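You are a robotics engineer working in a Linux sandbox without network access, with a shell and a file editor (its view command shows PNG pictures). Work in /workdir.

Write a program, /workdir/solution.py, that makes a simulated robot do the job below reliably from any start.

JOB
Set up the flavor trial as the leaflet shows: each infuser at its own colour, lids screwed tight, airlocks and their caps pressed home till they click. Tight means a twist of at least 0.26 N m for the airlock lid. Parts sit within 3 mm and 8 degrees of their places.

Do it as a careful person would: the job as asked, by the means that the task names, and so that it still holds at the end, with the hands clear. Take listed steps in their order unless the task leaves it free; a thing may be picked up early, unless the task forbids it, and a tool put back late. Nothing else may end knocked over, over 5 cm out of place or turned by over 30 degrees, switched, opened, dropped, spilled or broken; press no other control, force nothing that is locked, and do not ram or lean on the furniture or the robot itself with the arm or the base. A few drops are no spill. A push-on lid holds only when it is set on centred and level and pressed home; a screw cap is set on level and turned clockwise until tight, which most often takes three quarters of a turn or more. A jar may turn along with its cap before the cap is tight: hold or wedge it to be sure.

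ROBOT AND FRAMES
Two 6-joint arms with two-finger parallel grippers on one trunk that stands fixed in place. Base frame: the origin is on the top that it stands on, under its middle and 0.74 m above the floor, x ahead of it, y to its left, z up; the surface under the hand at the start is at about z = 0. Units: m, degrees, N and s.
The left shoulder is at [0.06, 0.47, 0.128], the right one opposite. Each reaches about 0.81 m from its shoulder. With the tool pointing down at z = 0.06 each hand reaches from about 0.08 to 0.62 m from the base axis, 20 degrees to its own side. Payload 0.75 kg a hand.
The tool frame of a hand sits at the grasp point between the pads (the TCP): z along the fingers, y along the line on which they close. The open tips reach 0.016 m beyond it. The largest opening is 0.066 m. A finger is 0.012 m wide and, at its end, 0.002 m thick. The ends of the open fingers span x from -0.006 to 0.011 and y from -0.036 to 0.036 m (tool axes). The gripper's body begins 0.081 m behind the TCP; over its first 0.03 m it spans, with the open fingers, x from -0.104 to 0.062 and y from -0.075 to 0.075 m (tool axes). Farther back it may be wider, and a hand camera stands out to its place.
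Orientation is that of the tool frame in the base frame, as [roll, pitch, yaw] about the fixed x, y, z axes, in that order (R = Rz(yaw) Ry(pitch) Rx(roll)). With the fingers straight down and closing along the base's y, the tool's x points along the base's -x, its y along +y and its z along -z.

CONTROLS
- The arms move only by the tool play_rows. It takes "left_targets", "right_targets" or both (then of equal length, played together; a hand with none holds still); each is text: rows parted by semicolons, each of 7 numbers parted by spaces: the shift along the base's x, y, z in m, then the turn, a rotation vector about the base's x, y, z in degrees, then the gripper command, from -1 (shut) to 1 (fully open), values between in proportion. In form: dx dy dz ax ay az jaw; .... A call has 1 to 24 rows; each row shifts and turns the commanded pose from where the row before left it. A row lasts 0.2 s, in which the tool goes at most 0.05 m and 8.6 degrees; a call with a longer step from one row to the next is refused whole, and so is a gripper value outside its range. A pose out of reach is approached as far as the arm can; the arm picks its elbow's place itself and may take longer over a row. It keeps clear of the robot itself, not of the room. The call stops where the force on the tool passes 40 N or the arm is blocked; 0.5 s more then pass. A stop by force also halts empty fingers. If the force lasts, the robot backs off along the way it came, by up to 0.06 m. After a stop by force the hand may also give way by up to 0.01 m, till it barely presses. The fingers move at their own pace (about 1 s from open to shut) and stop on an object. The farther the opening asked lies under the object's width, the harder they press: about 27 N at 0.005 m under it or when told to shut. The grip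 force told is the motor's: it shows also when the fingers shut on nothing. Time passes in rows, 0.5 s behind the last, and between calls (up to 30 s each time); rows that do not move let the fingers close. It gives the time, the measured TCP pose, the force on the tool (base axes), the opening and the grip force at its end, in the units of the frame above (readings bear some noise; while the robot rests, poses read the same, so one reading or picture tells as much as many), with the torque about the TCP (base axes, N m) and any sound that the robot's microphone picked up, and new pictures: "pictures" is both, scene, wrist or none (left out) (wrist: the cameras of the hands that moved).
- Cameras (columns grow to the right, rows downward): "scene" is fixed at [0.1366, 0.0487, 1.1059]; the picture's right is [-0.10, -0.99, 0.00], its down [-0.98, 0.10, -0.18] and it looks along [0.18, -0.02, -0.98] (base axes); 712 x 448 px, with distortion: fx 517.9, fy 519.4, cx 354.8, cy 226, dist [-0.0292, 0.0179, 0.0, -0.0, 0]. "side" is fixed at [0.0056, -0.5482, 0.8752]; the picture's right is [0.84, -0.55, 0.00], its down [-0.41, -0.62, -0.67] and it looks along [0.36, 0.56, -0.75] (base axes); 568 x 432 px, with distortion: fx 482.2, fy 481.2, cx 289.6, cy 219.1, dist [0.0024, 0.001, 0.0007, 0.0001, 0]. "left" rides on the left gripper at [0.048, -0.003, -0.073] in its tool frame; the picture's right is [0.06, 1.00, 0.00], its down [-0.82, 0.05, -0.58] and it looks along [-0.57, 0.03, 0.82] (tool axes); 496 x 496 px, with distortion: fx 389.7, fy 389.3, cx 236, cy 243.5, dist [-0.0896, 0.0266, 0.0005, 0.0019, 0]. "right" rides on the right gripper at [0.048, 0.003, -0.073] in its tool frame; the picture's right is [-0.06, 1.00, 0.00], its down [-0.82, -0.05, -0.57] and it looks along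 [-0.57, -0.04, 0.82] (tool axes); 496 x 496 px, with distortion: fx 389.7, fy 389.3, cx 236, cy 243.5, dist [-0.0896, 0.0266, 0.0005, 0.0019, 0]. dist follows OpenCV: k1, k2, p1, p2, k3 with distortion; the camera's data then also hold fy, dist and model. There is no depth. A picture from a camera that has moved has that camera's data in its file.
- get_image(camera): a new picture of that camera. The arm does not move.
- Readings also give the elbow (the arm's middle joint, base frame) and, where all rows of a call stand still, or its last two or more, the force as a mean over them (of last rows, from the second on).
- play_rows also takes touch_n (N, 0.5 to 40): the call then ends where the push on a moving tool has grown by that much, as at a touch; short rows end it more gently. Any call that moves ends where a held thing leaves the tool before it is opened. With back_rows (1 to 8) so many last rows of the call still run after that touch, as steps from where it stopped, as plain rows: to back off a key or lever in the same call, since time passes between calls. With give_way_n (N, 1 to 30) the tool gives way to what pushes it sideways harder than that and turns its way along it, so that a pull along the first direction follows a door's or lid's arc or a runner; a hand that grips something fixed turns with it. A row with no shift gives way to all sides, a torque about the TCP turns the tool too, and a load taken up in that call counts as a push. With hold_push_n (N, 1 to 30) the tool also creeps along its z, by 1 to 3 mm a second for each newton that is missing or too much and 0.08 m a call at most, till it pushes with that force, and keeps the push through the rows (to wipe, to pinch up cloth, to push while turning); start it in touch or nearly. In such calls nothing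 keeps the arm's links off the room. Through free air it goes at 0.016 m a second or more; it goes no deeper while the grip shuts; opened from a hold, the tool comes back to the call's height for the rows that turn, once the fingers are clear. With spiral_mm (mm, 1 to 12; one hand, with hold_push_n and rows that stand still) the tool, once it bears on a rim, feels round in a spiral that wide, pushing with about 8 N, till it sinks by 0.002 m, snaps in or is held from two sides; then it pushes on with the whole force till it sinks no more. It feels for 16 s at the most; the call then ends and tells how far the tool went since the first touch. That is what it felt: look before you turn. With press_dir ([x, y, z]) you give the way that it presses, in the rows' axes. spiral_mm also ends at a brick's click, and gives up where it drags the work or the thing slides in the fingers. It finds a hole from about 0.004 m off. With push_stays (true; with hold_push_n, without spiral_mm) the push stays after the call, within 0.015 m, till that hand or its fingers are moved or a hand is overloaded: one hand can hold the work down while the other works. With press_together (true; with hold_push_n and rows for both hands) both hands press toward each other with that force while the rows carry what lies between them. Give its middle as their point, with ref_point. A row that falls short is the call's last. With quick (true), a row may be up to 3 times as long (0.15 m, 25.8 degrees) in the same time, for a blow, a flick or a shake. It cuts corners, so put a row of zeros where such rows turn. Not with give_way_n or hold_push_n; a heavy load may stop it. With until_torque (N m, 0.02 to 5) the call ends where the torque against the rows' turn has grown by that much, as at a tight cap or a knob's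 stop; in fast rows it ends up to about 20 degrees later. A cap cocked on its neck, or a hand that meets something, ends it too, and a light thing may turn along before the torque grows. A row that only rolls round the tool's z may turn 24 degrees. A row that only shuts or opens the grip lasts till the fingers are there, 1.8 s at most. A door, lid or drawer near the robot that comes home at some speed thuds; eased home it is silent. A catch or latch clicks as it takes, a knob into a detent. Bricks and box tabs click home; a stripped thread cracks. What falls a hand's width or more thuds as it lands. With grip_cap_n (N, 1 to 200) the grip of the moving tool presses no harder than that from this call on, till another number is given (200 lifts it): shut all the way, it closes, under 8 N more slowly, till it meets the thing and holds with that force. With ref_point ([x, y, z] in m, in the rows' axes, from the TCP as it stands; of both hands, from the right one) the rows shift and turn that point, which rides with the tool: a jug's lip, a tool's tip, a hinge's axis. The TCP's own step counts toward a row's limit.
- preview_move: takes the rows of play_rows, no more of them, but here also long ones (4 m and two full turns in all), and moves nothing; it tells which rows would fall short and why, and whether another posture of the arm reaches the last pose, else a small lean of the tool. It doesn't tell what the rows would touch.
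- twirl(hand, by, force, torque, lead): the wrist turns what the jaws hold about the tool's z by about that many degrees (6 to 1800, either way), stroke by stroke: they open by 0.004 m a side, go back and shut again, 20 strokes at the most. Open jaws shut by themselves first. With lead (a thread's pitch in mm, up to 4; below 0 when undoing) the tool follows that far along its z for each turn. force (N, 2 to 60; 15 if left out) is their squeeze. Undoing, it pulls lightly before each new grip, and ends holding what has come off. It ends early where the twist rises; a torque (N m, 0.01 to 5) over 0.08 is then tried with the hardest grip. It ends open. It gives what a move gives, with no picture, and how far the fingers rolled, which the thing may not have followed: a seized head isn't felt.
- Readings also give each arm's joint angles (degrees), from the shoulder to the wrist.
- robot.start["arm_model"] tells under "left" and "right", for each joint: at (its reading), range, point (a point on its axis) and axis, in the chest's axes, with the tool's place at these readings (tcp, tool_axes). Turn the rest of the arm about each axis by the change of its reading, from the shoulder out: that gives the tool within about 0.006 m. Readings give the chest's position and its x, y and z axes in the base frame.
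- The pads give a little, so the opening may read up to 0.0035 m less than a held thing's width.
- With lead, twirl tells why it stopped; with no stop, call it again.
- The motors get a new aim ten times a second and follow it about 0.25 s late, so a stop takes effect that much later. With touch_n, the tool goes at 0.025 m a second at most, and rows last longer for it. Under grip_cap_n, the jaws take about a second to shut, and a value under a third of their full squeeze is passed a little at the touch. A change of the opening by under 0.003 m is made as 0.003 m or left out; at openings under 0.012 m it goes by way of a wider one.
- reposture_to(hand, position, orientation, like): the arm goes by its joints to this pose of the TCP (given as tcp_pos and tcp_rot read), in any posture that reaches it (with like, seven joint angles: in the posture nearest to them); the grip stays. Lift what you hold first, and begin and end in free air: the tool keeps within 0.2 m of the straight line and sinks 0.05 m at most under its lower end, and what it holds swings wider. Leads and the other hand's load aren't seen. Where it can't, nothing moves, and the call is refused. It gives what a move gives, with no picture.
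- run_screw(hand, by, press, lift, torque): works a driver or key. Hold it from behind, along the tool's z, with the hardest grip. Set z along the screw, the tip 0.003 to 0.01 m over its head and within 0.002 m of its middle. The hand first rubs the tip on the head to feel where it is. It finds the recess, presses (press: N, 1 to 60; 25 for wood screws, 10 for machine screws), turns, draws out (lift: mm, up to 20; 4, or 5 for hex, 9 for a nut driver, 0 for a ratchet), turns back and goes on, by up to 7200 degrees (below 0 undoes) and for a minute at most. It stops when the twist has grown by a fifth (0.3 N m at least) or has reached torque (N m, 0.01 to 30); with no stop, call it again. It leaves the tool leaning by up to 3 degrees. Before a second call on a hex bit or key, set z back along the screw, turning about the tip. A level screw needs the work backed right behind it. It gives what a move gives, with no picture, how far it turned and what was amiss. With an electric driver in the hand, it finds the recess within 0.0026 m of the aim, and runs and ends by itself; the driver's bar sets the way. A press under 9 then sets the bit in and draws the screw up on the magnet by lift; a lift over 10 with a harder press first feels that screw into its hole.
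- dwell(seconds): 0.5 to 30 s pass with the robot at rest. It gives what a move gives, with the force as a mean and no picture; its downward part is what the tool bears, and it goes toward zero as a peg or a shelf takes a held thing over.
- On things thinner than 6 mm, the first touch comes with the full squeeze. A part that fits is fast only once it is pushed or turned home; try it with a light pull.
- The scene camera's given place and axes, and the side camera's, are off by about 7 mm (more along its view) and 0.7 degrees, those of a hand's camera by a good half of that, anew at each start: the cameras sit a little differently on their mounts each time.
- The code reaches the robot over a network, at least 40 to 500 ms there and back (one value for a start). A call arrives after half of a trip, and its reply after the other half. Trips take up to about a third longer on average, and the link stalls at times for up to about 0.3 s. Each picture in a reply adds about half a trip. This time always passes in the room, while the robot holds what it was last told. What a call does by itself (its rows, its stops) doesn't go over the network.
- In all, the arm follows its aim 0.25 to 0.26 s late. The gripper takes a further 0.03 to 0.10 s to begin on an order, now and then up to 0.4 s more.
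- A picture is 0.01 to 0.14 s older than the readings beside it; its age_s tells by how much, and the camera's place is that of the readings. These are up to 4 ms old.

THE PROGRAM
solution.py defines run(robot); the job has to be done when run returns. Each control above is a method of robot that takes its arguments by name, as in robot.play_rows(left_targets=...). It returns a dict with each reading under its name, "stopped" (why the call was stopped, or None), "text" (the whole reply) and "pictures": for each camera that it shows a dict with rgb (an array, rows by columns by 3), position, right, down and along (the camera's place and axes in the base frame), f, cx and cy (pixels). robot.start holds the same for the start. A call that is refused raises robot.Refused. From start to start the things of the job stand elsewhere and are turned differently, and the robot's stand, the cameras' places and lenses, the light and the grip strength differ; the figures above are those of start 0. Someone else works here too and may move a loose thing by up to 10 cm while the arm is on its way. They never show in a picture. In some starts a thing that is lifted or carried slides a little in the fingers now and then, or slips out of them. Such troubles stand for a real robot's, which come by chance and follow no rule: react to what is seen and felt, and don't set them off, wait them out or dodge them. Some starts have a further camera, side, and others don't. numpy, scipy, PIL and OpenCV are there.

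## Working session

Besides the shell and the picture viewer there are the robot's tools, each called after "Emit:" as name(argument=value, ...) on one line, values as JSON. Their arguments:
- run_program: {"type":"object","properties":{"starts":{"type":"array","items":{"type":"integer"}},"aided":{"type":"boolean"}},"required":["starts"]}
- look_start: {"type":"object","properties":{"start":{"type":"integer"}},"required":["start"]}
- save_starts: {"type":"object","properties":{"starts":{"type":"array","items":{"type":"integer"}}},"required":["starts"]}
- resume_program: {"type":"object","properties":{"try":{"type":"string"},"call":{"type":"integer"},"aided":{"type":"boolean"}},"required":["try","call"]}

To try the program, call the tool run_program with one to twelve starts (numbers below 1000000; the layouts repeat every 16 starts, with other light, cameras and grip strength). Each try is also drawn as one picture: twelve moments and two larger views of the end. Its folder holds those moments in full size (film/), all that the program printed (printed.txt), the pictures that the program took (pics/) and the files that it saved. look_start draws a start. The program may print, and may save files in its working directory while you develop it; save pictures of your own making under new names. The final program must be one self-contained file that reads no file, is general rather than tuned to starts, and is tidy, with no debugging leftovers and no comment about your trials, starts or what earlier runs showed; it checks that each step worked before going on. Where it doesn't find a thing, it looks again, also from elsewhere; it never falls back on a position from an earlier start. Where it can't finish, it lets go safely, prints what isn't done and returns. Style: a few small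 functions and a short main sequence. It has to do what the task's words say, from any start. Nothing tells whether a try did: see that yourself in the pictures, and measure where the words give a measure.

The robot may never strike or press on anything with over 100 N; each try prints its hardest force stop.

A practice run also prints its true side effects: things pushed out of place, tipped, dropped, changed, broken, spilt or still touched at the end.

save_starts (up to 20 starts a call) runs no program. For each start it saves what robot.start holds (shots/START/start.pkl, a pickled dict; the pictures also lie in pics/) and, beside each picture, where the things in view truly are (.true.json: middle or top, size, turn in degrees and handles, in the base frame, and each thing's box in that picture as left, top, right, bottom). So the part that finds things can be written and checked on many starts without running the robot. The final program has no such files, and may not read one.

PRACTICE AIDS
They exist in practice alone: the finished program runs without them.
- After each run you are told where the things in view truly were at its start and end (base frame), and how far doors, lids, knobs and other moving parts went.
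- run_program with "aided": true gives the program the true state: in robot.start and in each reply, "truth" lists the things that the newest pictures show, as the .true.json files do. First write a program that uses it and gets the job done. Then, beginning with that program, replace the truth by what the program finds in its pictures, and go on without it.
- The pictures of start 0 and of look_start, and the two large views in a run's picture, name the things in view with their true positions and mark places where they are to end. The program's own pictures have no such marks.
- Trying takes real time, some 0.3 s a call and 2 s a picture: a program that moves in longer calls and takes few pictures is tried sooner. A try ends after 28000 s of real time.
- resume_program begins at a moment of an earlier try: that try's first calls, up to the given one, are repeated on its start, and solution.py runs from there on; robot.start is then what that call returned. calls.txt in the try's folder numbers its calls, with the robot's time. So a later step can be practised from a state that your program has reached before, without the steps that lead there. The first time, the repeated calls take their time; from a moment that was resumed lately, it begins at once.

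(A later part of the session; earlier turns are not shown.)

```bash
cd /workdir && cat src/30_survey.py src/33_bench.py src/35_calib.py
```

```text
# ---------------------------------------------------------------- finding things on the table

CELL = 0.002
TABLE = np.stack(np.meshgrid(np.arange(-0.04, 0.72, CELL), np.arange(-0.56, 0.56, CELL), [0.0], indexing="ij"), -1)[:, :, 0]
HUES = {"red": (0.3, -0.18, -0.04), "red in glare": (0.08, -0.17, 0.01), "purple": (0.05, -0.6, -0.2), "yellow": (0, 0.35, -0.04),
        "green": (-0.5, 0.12, -0.15), "blue": (-0.35, -0.35, 0), "white": (-0.17, -0.24, 0.05), "brown": (0, -0.1, -0.1)}


def colour_of(rgb):
    """Red over green, green over blue and brightness, as logarithms: differences of these ignore exposure and cast."""
    r, g, b = np.moveaxis(np.log(np.float32(rgb) + 8), -1, 0)
    return np.stack([r - g, g - b, 0.35 * (r + g + b) / 3], -1)


def from_above(view, z):
    """The picture laid flat on the level z: its difference from the bare table, and where it shows that level."""
    uv = view.project(TABLE, shift(z=z))
    colour, seen = colour_of(sample(view.rgb, uv)), sample(view.open, uv) > 0
    middle = seen & (norm(TABLE - [0.3, 0, 0]) < 0.4)
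    wood = np.median(colour[middle], 0) if middle.any() else 0
    for tolerance in (0.14, 0.07, 0.05):
        bare = np.float32(seen & (norm((colour - wood) * [1, 1, 0.6]) < tolerance))[..., None] + np.full(3, 1e-4, np.float32)
        wood = cv2.blur(bare * np.where(bare > 0.5, colour, wood), (61, 61)) / cv2.blur(bare, (61, 61))
    return (colour - wood) * seen[..., None], seen


def clutter_in(tint, unseen=0):
    """Where things larger than any part stand, or may stand: the leaflet, the robot's own feet, other people's gear."""
    foreign = cv2.morphologyEx(np.uint8(norm(tint) > 0.14), cv2.MORPH_CLOSE, np.ones((3, 3)))
    cv2.drawContours(foreign, cv2.findContours(foreign, cv2.RETR_EXTERNAL, cv2.CHAIN_APPROX_SIMPLE)[0], -1, 1, -1)
    return cv2.morphologyEx(foreign | unseen, cv2.MORPH_OPEN, np.ones((33, 33)))


def signs_of(look, tint):
    """How much (0 to 1) each spot has the named look."""
    if look == "dark line":
        return (cv2.morphologyEx(tint[..., 2], cv2.MORPH_BLACKHAT, np.ones((5, 5))) / 0.1 - 0.3).clip(0, 1)
    if look == "glass":
        return (norm(tint) / 0.05 - 0.5).clip(0, 1)
    if look == "edges":
        return (norm(cv2.morphologyEx(tint, cv2.MORPH_GRADIENT, np.ones((2, 2)))) / 0.06 - 0.4).clip(0, 1)
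    hues = np.array([hue for name, hue in HUES.items() if name.startswith(look)])
    return (((unit(tint) @ unit(hues).T - 0.75) / 0.15).clip(0, 1) * ((norm(tint)[..., None] / norm(hues) - 0.3) / 0.25).clip(0, 1)).max(-1)


def band(inner, outer):
    return lambda x, y: (np.hypot(x, y) >= inner) & (np.hypot(x, y) < outer)


def oblong(half_length, half_width):
    return lambda x, y: (abs(x) < half_length) & (abs(y) < half_width)


# For each kind: the level at which it shows best, its shape there, and the turns in degrees that it may have.
FOOTPRINTS = {
    HOLDER: (0.034, lambda x, y: cKDTree(HOLDER.edges()[:, :2]).query(np.stack([x, y], -1))[0] < 0.0035, range(0, 360, 4)),
    RACK: (0.02, oblong(*RACK.half), range(0, 180, 3)),
    LID: (0.015, band(0.011, 0.028), [0]),
    CAP: (0.009, band(0, 0.021), [0]),
    INFUSER: (0.04, band(0.012, 0.024), [0]),
    BODY: (0.018, lambda x, y: (abs(x) < 0.039) & (abs(y) < np.where(x > -0.016, 0.018, 0.005)), range(0, 360, 10)),
    BELL: (0.022, band(0, 0.0115), [0]),
    JAR: (0.095, band(0.021, 0.0255), [0])}


def spot(view, thing, fallen=False, before=None, misses=()):
    """Where on the table a picture looks most like the thing, and how much.

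    What an earlier picture (before) showed too is left out, and places that were searched in vain count less.
    """
    kind = thing.kind
    level, inside, turns = (kind.radius, oblong(kind.height / 2, kind.radius), range(0, 180, 6)) if fallen else FOOTPRINTS[kind]
    tint, seen = from_above(view, level)
    blind = cv2.dilate(clutter_in(tint), np.ones((5, 5))) | ~seen
    if before:
        tint -= from_above(before, level)[0] * seen[..., None]
    signs = np.float32(signs_of("glass" if fallen and kind.glass else thing.look, tint) * (1 - blind))
    n = int(np.hypot(max(kind.half[0], kind.height / 2), 0.04) / CELL) + 6
    grid = CELL * np.stack(np.meshgrid(np.arange(-n, n + 1), np.arange(-n, n + 1), [0], indexing="ij"), -1)[:, :, 0]
    doubt, best = sum(0.2 * (norm(TABLE[..., :2] - miss[:2, 3]) < 0.025) for miss in misses), (-np.inf, None)
    for turn in DEG * np.array(turns):
        shape = inside(*np.moveaxis(apply(spin(-turn), grid), -1, 0)[:2]).astype(np.float32)
        rim = cv2.dilate(shape, np.ones((9, 9))) - cv2.dilate(shape, np.ones((3, 3)))
        score = (cv2.filter2D(signs, -1, shape / shape.sum(), borderType=cv2.BORDER_CONSTANT)
                 - cv2.filter2D(np.maximum(signs, blind / np.float32(2)), -1, rim / rim.sum()) - doubt)
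        if score.max() > best[0]:
            best = score.max(), shift(*TABLE.reshape(-1, 3)[score.argmax()]) @ spin(turn)
    return best[0], resting(kind, best[1], 90) if fallen or kind is BODY else best[1]


def read_tags(view, holder):
    """The colours of the tags, pocket by pocket."""
    def colour(x, y):
        line = stroke((x - 0.02, y, HOLDER.height), (x + 0.02, y, HOLDER.height))[:, :3]
        return np.median(colour_of(sample(view.rgb, view.project(line, holder)[None])[0]), 0)[:2]

    wood = np.median([colour(x, 0.0365) for x, _ in SLOTS[:WELL]], 0)
    tints = [unit(colour(x, -0.0347) - wood) for x, _ in SLOTS[:WELL]]
    return max(permutations(FLAVOURS), key=lambda hues: sum(t @ unit(np.array(HUES[h][:2])) for t, h in zip(tints, hues)))


# ---------------------------------------------------------------- the bench

class Bench:
    """What is known of the table: the things of the job, and all else that the arms must keep clear of."""

    def __init__(self, robot):
        self.robot, self.arms = robot, [Arm(robot, "left"), Arm(robot, "right")]
        self.holder, self.rack, self.thermometer = Thing(HOLDER, "edges"), Thing(RACK, "brown"), Thing(THERMOMETER, "white")
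        looks = {LID: ["white"] * 3, INFUSER: FLAVOURS, CAP: ["red"] * 3, BODY: ["white"] * 3, BELL: ["blue"] * 3, JAR: ["dark line"] * 3}
        self.parts = [Thing(kind, look) for kind in looks for look in looks[kind]] + [self.thermometer]
        self.camera_error, self.clutter, self.bare, self.tags, self.misses = np.eye(4), None, None, None, []

    def things(self):
        held = [arm.held for arm in self.arms]
        return [thing for thing in [self.holder, self.rack, *self.parts] if thing.pose is not None and thing not in held]

    def stack(self, slot):
        return [part for part in self.parts if part.slot == slot and slot is not None]

    def place(self, kind, slot):
        return shift(*apply(self.holder.pose, [*SLOTS[slot], kind.seat]))

    def foresee(self, kind):
        """The bench as it will be when the parts of a kind are due."""
        later, earlier = copy(self), ORDER[:ORDER.index(kind)]
        later.parts = [part for part in self.parts if part.kind not in earlier]
        later.parts += [Thing(each, "", self.place(each, slot), slot) for each in earlier for slot in range(WELL)]
        return later

    def overview(self):
        """The picture of the fixed camera, with the arms out of the way."""
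        for arm in self.arms:
            self.park(arm)
        view = View(self.robot.get_image(camera="scene")["pictures"]["scene"])
        view.pose = self.camera_error @ view.pose
        return view

    def survey(self):
        """Finds the holder, the rack and the loose parts with the fixed camera."""
        view = self.overview()
        seen = from_above(view, 0)[1]
        for block in (self.holder, self.rack):
            if block.pose is None:
                block.pose = fit(view, block.kind.edges, spot(view, block)[1], spread(4, 4, 0.1, 0.01, 0.01, 2)).pose
            self.tags = self.tags or read_tags(view, block.pose)
            view = view.without([block], 3)
        for part in self.parts:
            if part.kind in FOOTPRINTS:
                part.likeness, part.pose = spot(view, part)
                view = view.without([part], 2)
        self.bare = view.without(self.things())
        clutter = clutter_in(from_above(view, 0)[0], ~seen)
        inward, outward = (cv2.distanceTransform(np.uint8(area), cv2.DIST_L2, 5) for area in (clutter & seen, 1 - clutter))
        self.clutter = CELL * (inward - outward)

    def lookouts(self):
        """Pictures to search in, each with an earlier one to compare it with, if there is one."""
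        view = self.overview()
        yield from ((view, self.bare), (view, None))
        for x, y in product((0.25, 0.45), (0, 0.27, -0.27)):
            yield self.glance(np.array([x, y, 0])), None

    def search(self, part):
        """Finds a part that has gone missing, whichever way up it is."""
        for view, before in self.lookouts():
            view, misses = view.without(self.things(), 3), [pose for kind, pose in self.misses if kind is part.kind]
            spots = [spot(view, part, fallen, before, misses) for fallen in {part.kind not in FOOTPRINTS, True}]
            for likeness, pose in sorted(spots, key=lambda found: -found[0]):
                if likeness > 0.25 and self.inspect(part, pose):
                    return
        raise Mishap(f"the {part.kind.name} is not found")

    def check_holder(self):
        """Finds the holder anew if it has been moved."""
        holder, seated, view = self.holder, [part for part in self.parts if part.slot is not None], self.overview()
        fits = [refit(view.without(seated), HOLDER, holder.pose, reach) for reach in (3, 12)] + [refit(view, HOLDER, spot(view, holder)[1], 4)]
        found = max(fits, key=lambda f: f.match)
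        if found.match > HOLDER.least and (apart(found.pose, holder.pose) > 0.003 or angle_between(found.pose, holder.pose) > DEG):
            holder.pose = on_table(found.pose)
            for part in seated:
                part.pose = self.place(part.kind, part.slot)

    def solids(self, ignore=()):
        """The obstacles as upright boxes with round corners: from the base frame to theirs, then half sizes and corner radius."""
        solids = [(thing.middle(), *thing.kind.half, thing.kind.height / 2, thing.kind.radius) for thing in self.things() if thing not in ignore]
        solids += [(shift(-0.01), 0, 0, 1.0, 0.035), (shift(), 0.04, 0.04, 0.03, 0.005)]
        if self.thermometer.pose is None and not any(arm.held is self.thermometer for arm in self.arms):
            solids.append((self.rack.pose, *RACK.half, 0.135, 0))
        return inv([s[0] for s in solids]), np.array([s[1:] for s in solids])

    def room(self, balls, solids, floor=0.0):
        """The least distance from any of the balls to an obstacle or to the level of the floor."""
        (points, radii), (frames, sizes) = balls, solids
        beyond = abs(apply(frames, points)) - sizes[:, None, :3]
        side = box_distance(beyond[..., 0], beyond[..., 1]) - sizes[:, None, 3]
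        inward = cv2.remap(self.clutter, np.float32((points[None, :, 1::-1] - TABLE[0, 0, 1::-1]) / CELL), None, cv2.INTER_LINEAR,
                           borderMode=cv2.BORDER_REPLICATE)[0]
        z = points[:, 2]
        clutter = np.max([-inward, (z - 0.05 - 2 * inward) / np.sqrt(5), z - 0.3], 0)
        return (np.min([box_distance(side, beyond[..., 2]).min(0), clutter, z - floor], 0) - radii).min()

    def park(self, arm):
        if not arm.parked:
            outward = -arm.sign * np.pi / 4
            up = arm.raised(arm.pose, 0.3)
            rest = shift(*arm.shoulder[:2]) @ spin(outward) @ shift(0.26, 0, 0.33) @ leaning(0)
            arm.play(arm.line(up) + arm.swing(arm.joints(rest), arm.joints(up)))
            arm.anchor()
            arm.parked = True

    def travel(self, arm, goal):
        """Brings the tool to a pose: up, across at the lowest level that keeps clear, and down."""
        self.park(self.arms[arm is self.arms[0]])
        load = None if arm.held is None else apply(inv(arm.grasp), arm.held.kind.outline())
        solids, above, ways = self.solids(), shift(z=0.015) @ goal, []
        for level in np.arange(0.04, 0.35, 0.025):
            up, over = arm.raised(arm.pose, level), arm.raised(above, level)
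            across = arm.swing(arm.joints(over), arm.joints(up))
            room = min(self.room(arm.balls(arm.forward(q), arm.opening, load), solids) for q in [arm.joints(up), *across])
            ways.append((room - 0.02 * level, arm.line(up) + across + arm.line(arm.raised(above, 0), start=over)))
            if room > 0.025:
                break
        arm.go(max(ways, key=lambda way: way[0])[1])
        arm.aim = arm.q
        arm.go(arm.line(goal))

    def glance(self, point, distance=0.33):
        """A wide view of a point on the table, from the hand and the side that have it easiest."""
        solids, options = self.solids(), []
        for arm, turn, farther in product(self.arms, DEG * np.array([0, -45, 45, -90, 90, 180]), (0, 0.07)):
            heading, far = bearing(point - arm.shoulder) + turn, distance + farther
            wanted = shift(*point[:2], 0.82 * far) @ spin(heading) @ shift(0.048 - 0.57 * far) @ leaning(0)
            pose = arm.raised(wanted, 0)
            options.append((work_cost(self, arm, [pose], arm.opening, solids) + abs(turn) + 50 * (apart(pose, wanted) + farther), arm, pose))
        _, arm, pose = min(options, key=lambda option: option[0])
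        self.travel(arm, pose)
        return arm.view()

    def find_thermometer(self):
        """It stands in one end of the rack, unless it has fallen."""
        view = self.glance(self.rack.pose[:3, 3])
        self.refine(view, [self.rack])
        found = max((fit(view, THERMOMETER.edges, shift(*apply(self.rack.pose, [x, 0, 0.003])), spread(3, 3, 1.5, 1, 1, 0.1))
                     for x in (-0.0895, 0.0895)), key=lambda f: f.match)
        self.thermometer.pose = found.pose if found.match > THERMOMETER.least else None

    def refine(self, view, things):
        """Betters the poses of things that happen to be in plain sight."""
        for thing in things:
            if view.lay(thing.kind.edges((inv(thing.pose) @ view.pose)[:3, 3]), thing.pose)[2].mean() > 0.4:
                found = refit(view, thing.kind, thing.pose, 4, draws=1500)
                if found.match > thing.kind.least + 0.15 and found.seen > 0.4:
                    thing.pose = found.pose

    def inspect(self, part, pose):
        """Finds out from above which way a part lies. Tells whether it is there at all."""
        kind, part.pose = part.kind, pose
        at = shift(*part.middle()[:2, 3]) @ spin(bearing(pose[:3, 2]))
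        view = self.glance(at[:3, 3], 0.12 + 1.2 * max(kind.height, 2 * kind.radius))
        clear = view.without([other for other in self.parts if other is not part and other.pose is not None], 1)
        guesses = [resting(kind, at @ spin(turn * DEG), tilt) for tilt in kind.tilts for turn in range(0, 360, 30 if tilt % 180 else 360)]
        best = max((refit(clear, kind, guess, 10) for guess in guesses), key=lambda f: (f.match - kind.least) * f.points)
        return self.accept(view, part, refit(view, kind, best.pose, 2), kind.least)

    def examine(self, view, part, reach, either_way=False):
        """Measures a loose part from close by. Tells whether it is there."""
        shape = CLOSE_UP.get(part.kind, part.kind)
        found = refit(view, shape, part.pose, reach)
        if either_way and (other := refit(view, shape, shape.turned_over(found.pose), reach)).match > found.match + 0.04:
            found = other
        return self.accept(view, part, found, shape.least)

    def accept(self, view, part, found, least):
        """Takes a fit as the part's pose if it is good enough, and measures the neighbours too."""
        if found.match < least or found.seen < 0.4:
            self.misses.append((part.kind, part.middle()))
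            part.pose = None
            return False
        part.pose = found.pose
        loose = [thing for thing in self.things() if thing not in (part, self.holder) and thing.slot is None]
        self.refine(view.without([part]), [thing for thing in loose if apart(thing.middle(), part.middle()) < 0.09 + thing.kind.half[0]])
        return True


def box_distance(a, b):
    return np.hypot(np.maximum(a, 0), np.maximum(b, 0)) + np.minimum(np.maximum(a, b), 0)


def refit(view, kind, pose, reach, draws=4000):
    """Fits a thing that rests on something, within about reach mm of a pose."""
    if kind in (HOLDER, RACK):
        sigma = spread(reach, reach, 1.5, 0.1, 0.1, reach / 4)
    else:
        sigma = spread(reach, reach, 2, 0.3, 0.3, 0.01) if abs(pose[2, 2]) > 0.9 else spread(2, reach, reach, reach, 3, 0.01)
    return fit(view, kind.edges, pose, sigma, UP * kind.height / 2, draws)


# ---------------------------------------------------------------- calibration

# From the holder: ahead, toward the arm's own side, up; then heading and tilt in degrees.
CALIBRATION_VIEWS = [(-0.08, 0.3, 0.22, 50, 0), (-0.03, 0.17, 0.2, 85, 0), (-0.12, 0.1, 0.2, 0, 0), (-0.08, 0.05, 0.17, 50, 15),
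                     (-0.02, 0.08, 0.2, 120, -5), (-0.13, 0, 0.17, 10, 10), (-0.2, 0.25, 0.2, 70, 0)]
OFFSET_SPREAD, MOUNT_SPREAD = DEG * np.array([1.2, 0.7, 0.6, 3.0, 1.3, 2.2]), spread(4.5, 4.5, 4.5, 0.35, 0.35, 0.35)


@dataclass
class Sighting:
    """Where the camera of an arm was seen to be: against the holder at joint readings q, or (q None) against the fingers."""
    arm: Arm
    q: np.ndarray
    camera: np.ndarray
    weight: np.ndarray


def sighting(arm, q, view, found, doubt):
    camera = inv(found.pose) @ view.pose
    steps = np.array([twist_of(found.pivot @ camera @ motion(e) @ inv(found.pivot @ camera)) for e in 1e-5 * np.eye(6)]).T / 1e-5
    covariance = inv(steps.T @ found.information @ steps + np.eye(6)) + np.diag(doubt**2)
    return Sighting(arm, q, camera, np.linalg.cholesky(inv(covariance)).T)


def solve_calibration(arms, mounts, holder, sightings):
    """Sets the offsets and mounts of the arms that explain the sightings best, and gives the holder's pose."""
    def unpack(x):
        for arm, mount, (offset, seat) in zip(arms, mounts, x[3:].reshape(2, 2, 6)):
            arm.offset, arm.mount = offset * OFFSET_SPREAD, mount @ motion(seat * MOUNT_SPREAD)
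        return holder @ shift(0.015 * x[0], 0.015 * x[1]) @ spin(2 * DEG * x[2])

    def misfit(x):
        to_holder, rows = inv(unpack(x)), [x]
        for s in sightings:
            camera = s.arm.mount if s.q is None else to_holder @ s.arm.forward(s.q + s.arm.offset) @ s.arm.mount
            error = s.weight @ twist_of(inv(s.camera) @ camera)
            rows.append(error / (1 + error @ error / 25)**0.3)
        return np.concatenate(rows)

    return unpack(least_squares(misfit, np.zeros(27), max_nfev=20).x)


def calibrate(bench):
    """Shows each hand's camera its own fingers and the holder from many sides, to learn where the hand truly is."""
    arms, mounts, guess, sightings = bench.arms, [arm.mount for arm in bench.arms], bench.holder.pose, []

    def learn(arm, q, view, found, doubt):
        if found.match > 0.35 and found.seen > 0.3:
            sightings.append(sighting(arm, q, view, found, doubt))
            bench.holder.pose = solve_calibration(arms, mounts, guess, sightings)
            for each in arms:
                each.read(each.reply)
                each.aim = each.q

    for arm in arms:
        for k, (x, y, z, heading, tilt) in enumerate(CALIBRATION_VIEWS):
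            bench.travel(arm, shift(guess[0, 3] + x, guess[1, 3] - arm.sign * y, z) @ leaning(arm.sign * heading * DEG, tilt * DEG))
            view = arm.view()
            if k == 0:
                bare = View(view.picture, arm.mount)
                learn(arm, None, bare, fit(bare, finger_edges, np.eye(4), MOUNT_SPREAD, arm.mount[:3, 3]), spread(0.3, 0.3, 0.5, 0.2, 0.2, 0.2))
                view = arm.view(view.picture)
            sigma = spread(7, 7, 5, 2.5, 2.5, 2.5) if sum(s.arm is arm for s in sightings) < 3 else spread(5, 5, 4, 1.2, 1.2, 1.2)
            found = fit(view, HOLDER.edges, bench.holder.pose, sigma, (inv(bench.holder.pose) @ arm.pose @ shift(z=-0.15))[:3, 3])
            learn(arm, arm.q - arm.offset, view, found, spread(0.7, 0.7, 0.7, 0.12, 0.12, 0.12))
        if sum(s.arm is arm for s in sightings) < 4:
            raise Mishap(f"the {arm.name} hand's camera does not find the holder")
    bench.camera_error = shift(*(bench.holder.pose - guess)[:2, 3])
```

```bash
cd /workdir && cat src/45_plan.py src/50_skills.py
```

```text
# ---------------------------------------------------------------- choosing how to take and put

STANDOFF = 0.055
TURNS = DEG * np.arange(0, 360, 10)
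# How far the hand may lean from a part's axis (degrees), and what that costs.
STANDING_TILTS = {0: 0, -12: 0.2, 12: 0.4, -24: 1, 24: 1.5, -36: 3, 36: 3.5, 46: 6}
LYING_TILTS = {-42: 0, -55: 1, -70: 3, 55: 4, 70: 6, -90: 6, 90: 7, -110: 8, 110: 8, -130: 9, 130: 9}
DETOUR = 6.0
PEEKS = MM * np.array(list(product(range(-130, 60, 10), range(0, 80, 10), (18, 30, 42))))


@dataclass
class Move:
    cost: float
    part: Thing
    slot: int
    arm: Arm = None
    take: np.ndarray = None    # the tool's pose at the part
    opening: float = WIDEST
    direct: bool = False       # whether it goes straight to its slot, without a stop on the table


def grasp_of(kind, tilt, hold):
    """The tool's pose in the frame of a part that it holds."""
    return shift(z=hold) @ leaning(0, tilt * DEG) @ shift(-PAD, 0, -kind.depth)


def opening_for(kind, gap=0.008):
    return min(2 * (kind.radius + gap), WIDEST)


def peek_pose(kind, grasp):
    """A near pose of the tool, in the frame of the part when home, from which its camera sees past the held part to its place."""
    def pixels(points):
        p = apply(inv(grasp @ CAMERA), points)
        return 50 + 83 * p[..., :2] / p[..., 2:]

    sight = np.ones((100, 100), np.uint8)
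    for shape in (kind.outline(), *apply(grasp, finger_outlines(2 * kind.radius))):
        cv2.fillConvexPoly(sight, cv2.convexHull(pixels(shape).astype(np.int32)), 0)
    seen = sample(sight, pixels(ring(GOES_ON.get(kind, JAR).radius, 0)[::2, :3] - PEEKS[:, None])).mean(1)
    return shift(*PEEKS[np.argmin(norm(PEEKS) - 0.2 * seen)]) @ shift(z=kind.entry - kind.seat) @ grasp


def work_cost(bench, arm, poses, opening, solids, bound=np.inf, load=None):
    """What it costs to be at each of these poses, at the last one with a load: strain of the arm and want of room."""
    cost = max(arm.strain(pose) for pose in poses)
    if cost >= bound:
        return np.inf
    balls = [arm.balls(pose, opening) for pose in poses[:-1]] + [arm.balls(poses[-1], opening, load)]
    lowest = min(points[:, 2].min() for points, _ in balls)
    return cost + excess(-min(bench.room(each, solids, -0.009) for each in balls), -0.012, 0.004) + excess(-lowest, 0, 0.002)


def best_turn(bench, arm, poses_at, opening, solids, turns=TURNS, load=None):
    """The cheapest turn about a part's axis, and its cost. Staying as the hand is now has a small advantage."""
    best = np.inf, None
    for turn in turns:
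        poses = poses_at(turn)
        change = min(angle_between(poses[0], arm.pose) / (8 * DEG), 1) * 0.8 + 0.2 * abs(arm.inverse(poses[0])[5]) / np.pi
        cost = change + work_cost(bench, arm, poses, opening, solids, best[0] - change, load)
        best = (cost, turn) if cost < best[0] else best
    return best


def plan(bench, part, slot, direct=False):
    """The best way to take a part that is meant for a slot, or (slot None) for a better place on the table."""
    kind, moves = part.kind, [Move(np.inf, part, slot)]
    around_part, around_place = bench.solids([part, *bench.stack(part.slot)]), bench.solids([part, *bench.stack(slot)])
    standing, upside_down = part.pose[2, 2] > 0.9, part.pose[2, 2] < -0.9
    for (tilt, awkward), arm in product((STANDING_TILTS if standing else LYING_TILTS).items(), bench.arms):
        grasp = grasp_of(kind, tilt, kind.height / 2 if upside_down else kind.hold)
        if awkward > min(move.cost for move in moves):
            continue
        takes = []
        for opening, cramped in {opening_for(kind, 0.0045): 1.5, opening_for(kind): 0}.items():
            cost, turn = best_turn(bench, arm, lambda t: [part.pose @ spin(t) @ grasp @ shift(z=-z) for z in (0, STANDOFF / 2, STANDOFF)], opening, around_part)
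            takes.append((cost + cramped + awkward, opening, turn))
        cost, opening, turn = min(takes)
        if cost < np.inf:
            take = part.pose @ spin(turn) @ grasp
            if slot is not None and not upside_down:
                moves.append(Move(cost + plan_put(bench, arm, kind, grasp, slot, around_place)[0], part, slot, arm, take, opening, True))
            if not direct and not (standing and kind is THERMOMETER):
                moves.append(Move(cost - 0.7 * awkward + DETOUR + 1, part, slot, arm, take, opening))
    return min(moves, key=lambda move: move.cost)


def plan_put(bench, arm, kind, grasp, slot, solids):
    tool = shift(z=kind.release - kind.seat) @ grasp
    poses = np.array([tool, tool @ shift(z=-STANDOFF), peek_pose(kind, grasp)])
    place, load = bench.place(kind, slot), apply(inv(grasp), kind.outline())
    return best_turn(bench, arm, lambda t: place @ spin(t) @ poses, opening_for(kind), solids, load=load)


def plan_stop(bench, arm):
    """Where and how to put the held part down so that it is easy to take on to the holder: the part's pose."""
    part, kind, solids = arm.held, arm.held.kind, bench.solids()
    spots = np.array([(x, y, 0.02) for x in np.arange(0.1, 0.52, 0.02) for y in np.arange(-0.24, 0.25, 0.02)])
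    rooms = np.array([min(bench.room((p[None], np.zeros(1)), solids, -1), 0.075) - 0.1 * abs(p[1]) for p in spots])
    options = []
    for _ in range(4):
        at = spots[rooms.argmax()]
        rooms[norm(spots - at) < 0.06] = -1
        for tilt, heading in [(0, 0)] * (0 in kind.tilts) + [(90, heading) for heading in TURNS[::3]]:
            rest = resting(kind, shift(*at[:2]) @ spin(heading), tilt)
            cost, turn = best_turn(bench, arm, lambda t: [rest @ spin(t) @ arm.grasp @ shift(z=-z) for z in (0, STANDOFF)],
                                   opening_for(kind), solids, TURNS[::18] if tilt else TURNS)
            if cost < min([40, *(option[0] for option in options)]):
                onward = plan(bench.foresee(kind), Thing(kind, part.look, rest), WELL if kind is THERMOMETER else 1, direct=True)
                options.append((cost + min(onward.cost, 40) + 5 * (tilt > min(kind.tilts)), rest @ spin(turn)))
    if not options:
        raise Mishap(f"there is no room to put the {kind.name} down")
    return min(options, key=lambda option: option[0])[1]


def next_move(bench, kind):
    """Pairs the loose parts of a kind with their slots, and gives the easiest of these moves."""
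    loose = sorted((part for part in bench.parts if part.kind is kind and part.slot is None), key=lambda part: part.middle()[1, 3])
    free = [slot for slot in ([WELL] if kind is THERMOMETER else range(WELL)) if all(part.kind is not kind for part in bench.stack(slot))]
    slots = [bench.tags.index(part.look) for part in loose] if kind is INFUSER else sorted(free, key=lambda slot: bench.place(kind, slot)[1, 3])
    move = min((plan(bench, part, slot) for part, slot in zip(loose, slots)), key=lambda move: move.cost - (move.slot == 1))
    if move.arm is None:
        raise Mishap(f"the {kind.name} is out of reach")
    return move


# ---------------------------------------------------------------- taking and putting

def pick_up(bench, move):
    """Looks at the part from close by till the plan holds, closes on it and checks the grip. Gives the final plan."""
    part, kind = move.part, move.part.kind
    for _ in range(4):
        arm = move.arm
        arm.opening = move.opening
        bench.travel(arm, move.take @ shift(z=-STANDOFF))
        if not bench.examine(arm.view(), part, 8):
            raise Mishap(f"the {kind.name} is not where it was")
        move = plan(bench, part, move.slot)
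        if move.arm is arm and apart(arm.pose, move.take @ shift(z=-STANDOFF)) < 0.015 and angle_between(arm.pose, move.take) < 12 * DEG:
            break
    else:
        raise Mishap(f"no way to take the {kind.name} was found")
    arm.opening, seen, short = move.opening, part.middle(), shift(z=kind.hold + kind.depth - kind.height - 0.02)
    line_up(arm, move.take @ short, 1.2 * MM)
    if not bench.examine(arm.view(), part, 3, either_way=True) or angle_between(part.pose, seen) > 12 * DEG:
        raise Mishap(f"the {kind.name} does not lie as it seemed")
    take = shift(*(part.middle() - seen)[:3, 3]) @ move.take
    if apart(take, move.take) > 0.003:
        line_up(arm, take @ short, 1.2 * MM)
    reach_in(arm, take)
    arm.grip(0)
    arm.held, arm.grasp, part.slot = part, squared(inv(part.pose) @ arm.pose), None
    check_grip(arm)
    return move


def line_up(arm, pose, within=0.7 * MM):
    """Brings the tool exactly to a pose close by."""
    arm.aim = arm.q
    arm.go(arm.line(shift(z=0.006) @ pose))
    arm.settle(pose, within)


def reach_in(arm, pose):
    """Brings the open fingers round a part."""
    arm.go(arm.line(pose, 0.01))
    if 0.003 < (inv(arm.pose) @ pose)[2, 3] < 0.008:
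        arm.aim = arm.q
        arm.go(arm.line(pose, 0.01))
    if (inv(arm.pose) @ pose)[2, 3] > 0.004:
        arm.blocked()


def untwisted(grasp):
    """The same grasp with the round part turned about its axis so that the fingers close along its y."""
    return spin(np.pi / 2 - bearing(grasp[:3, 1])) @ grasp


def squared(grasp):
    """The grasp that the pads make of it: they bring the part to their middle, with its axis across their line."""
    grasp = untwisted(grasp)
    return shift(grasp[0, 3], 0, grasp[2, 3]) @ pitch(np.arctan2(grasp[0, 2], grasp[2, 2]))


def holding(arm):
    return 1.4 * arm.held.kind.radius < arm.width < 2 * arm.held.kind.radius + 0.002


def check_grip(arm):
    if not holding(arm):
        raise Mishap(f"the {arm.held.kind.name} is not between the fingers as it should be")


def see_held(arm, view):
    """Measures how the part lies in the fingers. Tells whether it is seen there."""
    part, kind = arm.held, IN_HAND.get(arm.held.kind, arm.held.kind)
    check_grip(arm)
    grasp = squared(arm.grasp)
    for slide, swivel in ((2, 7 if part.kind is BODY else 3), (6, 9)):
        found = fit(view, kind.edges, arm.pose @ inv(grasp), spread(slide, 0.7, slide, 0.7, swivel, 0.01), apply(grasp, [PAD, 0, kind.depth]))
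        if found.match > kind.least:
            part.pose, arm.grasp = found.pose, untwisted(inv(found.pose) @ arm.pose)
            return True
    return False


def see_place(bench, view, kind, slot):
    """Measures where a part of this kind has to go: its pose when it is home."""
    seated = [part for part in bench.parts if part.slot is not None]
    at = np.array([*SLOTS[slot], HOLDER.height])
    found = fit(view.without(seated), HOLDER.edges, bench.holder.pose, spread(3, 3, 1.5, 0.2, 0.2, 0.7), at)
    place = shift(*apply(found.pose, [*SLOTS[slot], kind.seat]))
    if found.match < HOLDER.least or found.seen < 0.07:
        place = bench.place(kind, slot)
        if kind not in GOES_ON:
            raise Mishap("the holder is not where it was")
    else:
        bench.holder.pose = on_table(found.pose)
    if kind not in GOES_ON:
        return place
    base = next(part for part in bench.stack(slot) if part.kind is GOES_ON[kind])
    found = see_in_stack(view, base.kind, shift(z=base.kind.seat - kind.seat) @ place, 0.8)
    if found is None:
        raise Mishap(f"the {base.kind.name} is not seen in its place")
    base.pose = found.pose
    return shift(z=kind.seat - kind.entry) @ shift(*apply(found.pose, [0, 0, kind.entry - base.kind.seat]))


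def see_in_stack(view, kind, pose, rise):
    """Fits a part of a stack, which may have rocked in its pocket. Gives None if it is not there."""
    shape = IN_STACK.get(kind, kind)
    found = fit(view, shape.edges, pose, spread(1.5, 1.5, rise, 1.5, 1.5, 0.01), UP * (0.03 - kind.seat))
    if kind is BODY and fit(view, CUP.edges, found.pose, spread(0.3, 0.3, 1.2, 0.5, 0.5, 0.01), draws=300).match < CUP.least:
        return None
    return found if found.match > shape.least and found.seen > 0.2 else None


def put_in(bench, arm, slot):
    """Lines the held part up with its place by sight, lowers it into it and lets go."""
    part, kind = arm.held, arm.held.kind
    turn = plan_put(bench, arm, kind, squared(arm.grasp), slot, bench.solids(bench.stack(slot)))[1]
    if turn is None:
        raise Mishap(f"the {kind.name}'s place is out of reach")
    bench.travel(arm, bench.place(kind, slot) @ spin(turn) @ peek_pose(kind, arm.grasp))
    view = arm.view()
    if not see_held(arm, view):
        raise Mishap(f"the {kind.name} is not seen in the fingers")
    seat = see_place(bench, view.without([part], 5), kind, slot)
    feel_in(arm, seat @ spin(turn))
    part.slot, part.pose = slot, seat
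    let_go(arm)
    check_seat(arm.view(), part)
    part.done = arm.clicked or kind not in FASTENINGS


def feel_in(arm, seat):
    """Lowers the held part till it is seen to be in. Where it meets a rim, it hops on along a spiral."""
    kind = arm.held.kind
    for k in range(18):
        aside = (0.0005 + 0.009 * kind.hold) * k**0.6
        grasp, seated = arm.grasp, seat @ shift(aside * np.cos(2.4 * k), aside * np.sin(2.4 * k)) @ arm.grasp
        lower(arm, seated, kind)
        if see_held(arm, arm.view()) and apply(inv(seat) @ arm.held.pose, ring(2 * kind.radius, kind.seat)[:, :3])[:, 2].max() < kind.inside:
            return
        arm.aim, arm.grasp = arm.q, grasp
        arm.go(arm.line(shift(z=kind.entry + 0.009 - kind.seat) @ seated))
        see_held(arm, arm.view())
    arm.bumps.append(arm.pose)
    raise Mishap(f"the {kind.name} does not go in")


def lower(arm, seated, kind):
    """Takes the held part down through the entry of its place in short steps, till it is there or rests on something."""
    def at(height):
        return shift(z=height - kind.seat) @ seated

    arm.clicked, height, free_lag = False, kind.entry + 0.005, np.inf
    line_up(arm, at(height))
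    while True:
        lag = (arm.pose - at(height))[2, 3]
        free_lag = np.clip(lag, 0, free_lag)
        if height + lag < kind.release + 0.001 or lag > free_lag + 0.004:
            return
        height -= 0.0035
        arm.go(arm.line(at(height), 0.003))


def let_go(arm):
    """Eases off, opens and draws back along the fingers."""
    part, arm.held = arm.held, None
    arm.play([arm.q])
    arm.grip(opening_for(part.kind))
    if part.kind is LID and part.slot is not None:
        come_off_lid(arm)
    arm.go(arm.line(arm.pose @ shift(z=-STANDOFF)))


def come_off_lid(arm):
    """A lid may cling to one of the open pads and would be lifted with it. Sliding the fingers down a little frees it."""
    aside = 0
    for _ in range(4):
        arm.go(arm.line(shift(z=-0.003) @ arm.forward(arm.aim) @ shift(y=aside / 2)))
        found = fit(arm.view(), LID.edges, shift(z=0.003) @ arm.pose @ inv(squared(arm.grasp)), spread(2, 2.5, 3, 2, 2, 0.01))
        aside = apply(inv(arm.pose) @ found.pose, UP * LID.hold)[1]
        if abs(aside) < 0.0033:
            break


def check_seat(view, part):
    kind, seat = part.kind, part.pose
    found = see_in_stack(view, kind, *((shift(z=0.003) @ seat, 3) if kind is LID else (seat, 1.2)))
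    if found is None:
        part.slot = part.pose = None
        raise Mishap(f"the {kind.name} did not stay in its place")
    part.pose = found.pose


def set_down(bench, arm):
    """Puts the held part on the table."""
    part, rest = arm.held, plan_stop(bench, arm)
    bench.travel(arm, shift(z=0.025) @ rest @ arm.grasp)
    see_held(arm, arm.view())
    line_up(arm, shift(z=0.01) @ rest @ arm.grasp, 0.002)
    arm.go(arm.line(shift(z=-0.001) @ rest @ arm.grasp, 0.004))
    part.pose = rest
    let_go(arm)


# ---------------------------------------------------------------- screwing and pressing

TIGHT = 0.3    # N m beyond the friction of wrist and thread; the job asks for 0.26


def stand_over(bench, part, grasps, opening, roll=None):
    """Brings a hand over a part of a stack and looks at it. Gives the arm, the easiest grasp and the part's pose, taken as upright."""
    solids, place, options = bench.solids(bench.stack(part.slot)), bench.place(part.kind, part.slot), []
    for arm, grasp in product(bench.arms, grasps):
        cost, turn = best_turn(bench, arm, lambda t: [place @ spin(t) @ grasp], opening, solids)
        if turn is not None:
            options.append((cost + 10 * arm.span(place @ spin(turn) @ grasp) + 100 * (1 + grasp[2, 2]), turn, arm, grasp))
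    if not options:
        raise Mishap(f"the {part.kind.name} is out of reach")
    _, turn, arm, grasp = min(options, key=lambda option: option[0])
    if roll is not None:
        turn += arm.sign * arm.inverse(place @ spin(turn) @ grasp)[5] - roll
    arm.opening = max(opening, 0.05)
    bench.travel(arm, arm.raised(place @ spin(turn) @ grasp, place[2, 3] + part.kind.height + 0.04))
    part.pose = place
    check_seat(arm.view(), part)
    return arm, grasp, shift(*apply(part.pose, UP * grasp[2, 3])) @ shift(z=-grasp[2, 3]) @ spin(turn)


def screw_down(bench, lid):
    """Runs the lid down its thread in long strokes. To tighten it, the jar is leant till it wedges in its pocket."""
    running = []
    for finishing in (False, False, True, False, True):
        arm, grasp, pose = stand_over(bench, lid, [shift(z=0.018) @ leaning(0)], WIDEST, -155 * DEG)
        line_up(arm, shift(z=0.02) @ pose @ grasp, 1.2 * MM)
        reach_in(arm, pose @ grasp)
        arm.grip(0, 200 if finishing else 20)
        arm.held, arm.grasp = lid, grasp
        check_grip(arm)
        if finishing:
            lid.done = tighten(arm, pose, bench.holder.pose[:3, 1], np.median(running[:5])) > TIGHT
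        else:
            running += [twist(arm, pose, 61 * DEG) for _ in range(5)]
        let_go(arm)
        if lid.done:
            return
    raise Mishap("the lid does not get tight")


def tighten(arm, centre, axis, friction):
    """Leans the stack about an axis, step by step, while turning its lid, and sets it upright again. Gives the largest twist."""
    most = 0
    for lean in np.arange(4.5, 9.1, 0.75) * DEG:
        most = max(most, twist(arm, centre, 7 * DEG, lean * axis) - friction)
        if most > 1.3 * TIGHT:
            break
    twist(arm, centre, 7 * DEG)
    return most


def twist(arm, centre, angle, lean=np.zeros(3)):
    """Turns the held lid clockwise, bearing on it lightly, with its stack leant by a rotation vector. Gives the wrist's torque."""
    upright = shift(*centre[:2, 3], arm.pose[2, 3]) @ leaning(bearing(-arm.forward(arm.aim)[:3, 0]) - angle)
    q = arm.inverse(motion(np.r_[0, 0, 0, lean], np.r_[centre[:2, 3], 0.02]) @ upright) + arm.leaning_on(5 * -UP)
    arm.go([np.r_[q[:5], roll] for roll in np.linspace(arm.aim[5], q[5], int(angle / (6.5 * DEG)) + 2)[1:]])
    return -arm.pose[:3, 2] @ arm.reply[arm.name + "_moment"]


def press_home(bench, part):
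    """Presses straight down, harder and harder, till the part snaps in. A body is pressed on the tube in its mouth."""
    opening, sunk = (0.0, 0.006) if part.kind is BODY else (0.012, 0)
    tips = [shift(z=part.kind.height - sunk) @ leaning(0, tilt * DEG) @ shift(-PAD, 0, -0.015) for tilt in (0, -8, 8)]
    arm, grasp, pose = stand_over(bench, part, tips, opening)
    arm.grip(opening)
    arm.clicked = False
    line_up(arm, shift(z=sunk + 0.005) @ pose @ grasp)
    arm.go(arm.line(shift(z=0.001) @ pose @ grasp, 0.004))
    for force in range(8, 50, 5):
        rise = (arm.pose - pose @ grasp)[2, 3]
        if rise < -0.006 or arm.play([arm.inverse(shift(z=rise) @ pose @ grasp) + arm.leaning_on(force * -UP)] * 2) or arm.clicked:
            break
    part.done = arm.clicked
    arm.play([arm.q])
    arm.go(arm.line(shift(z=sunk + 0.02) @ arm.pose))
    if not part.done:
        raise Mishap(f"the {part.kind.name} did not click")


FASTENINGS = {LID: screw_down, BODY: press_home, CAP: press_home}
```

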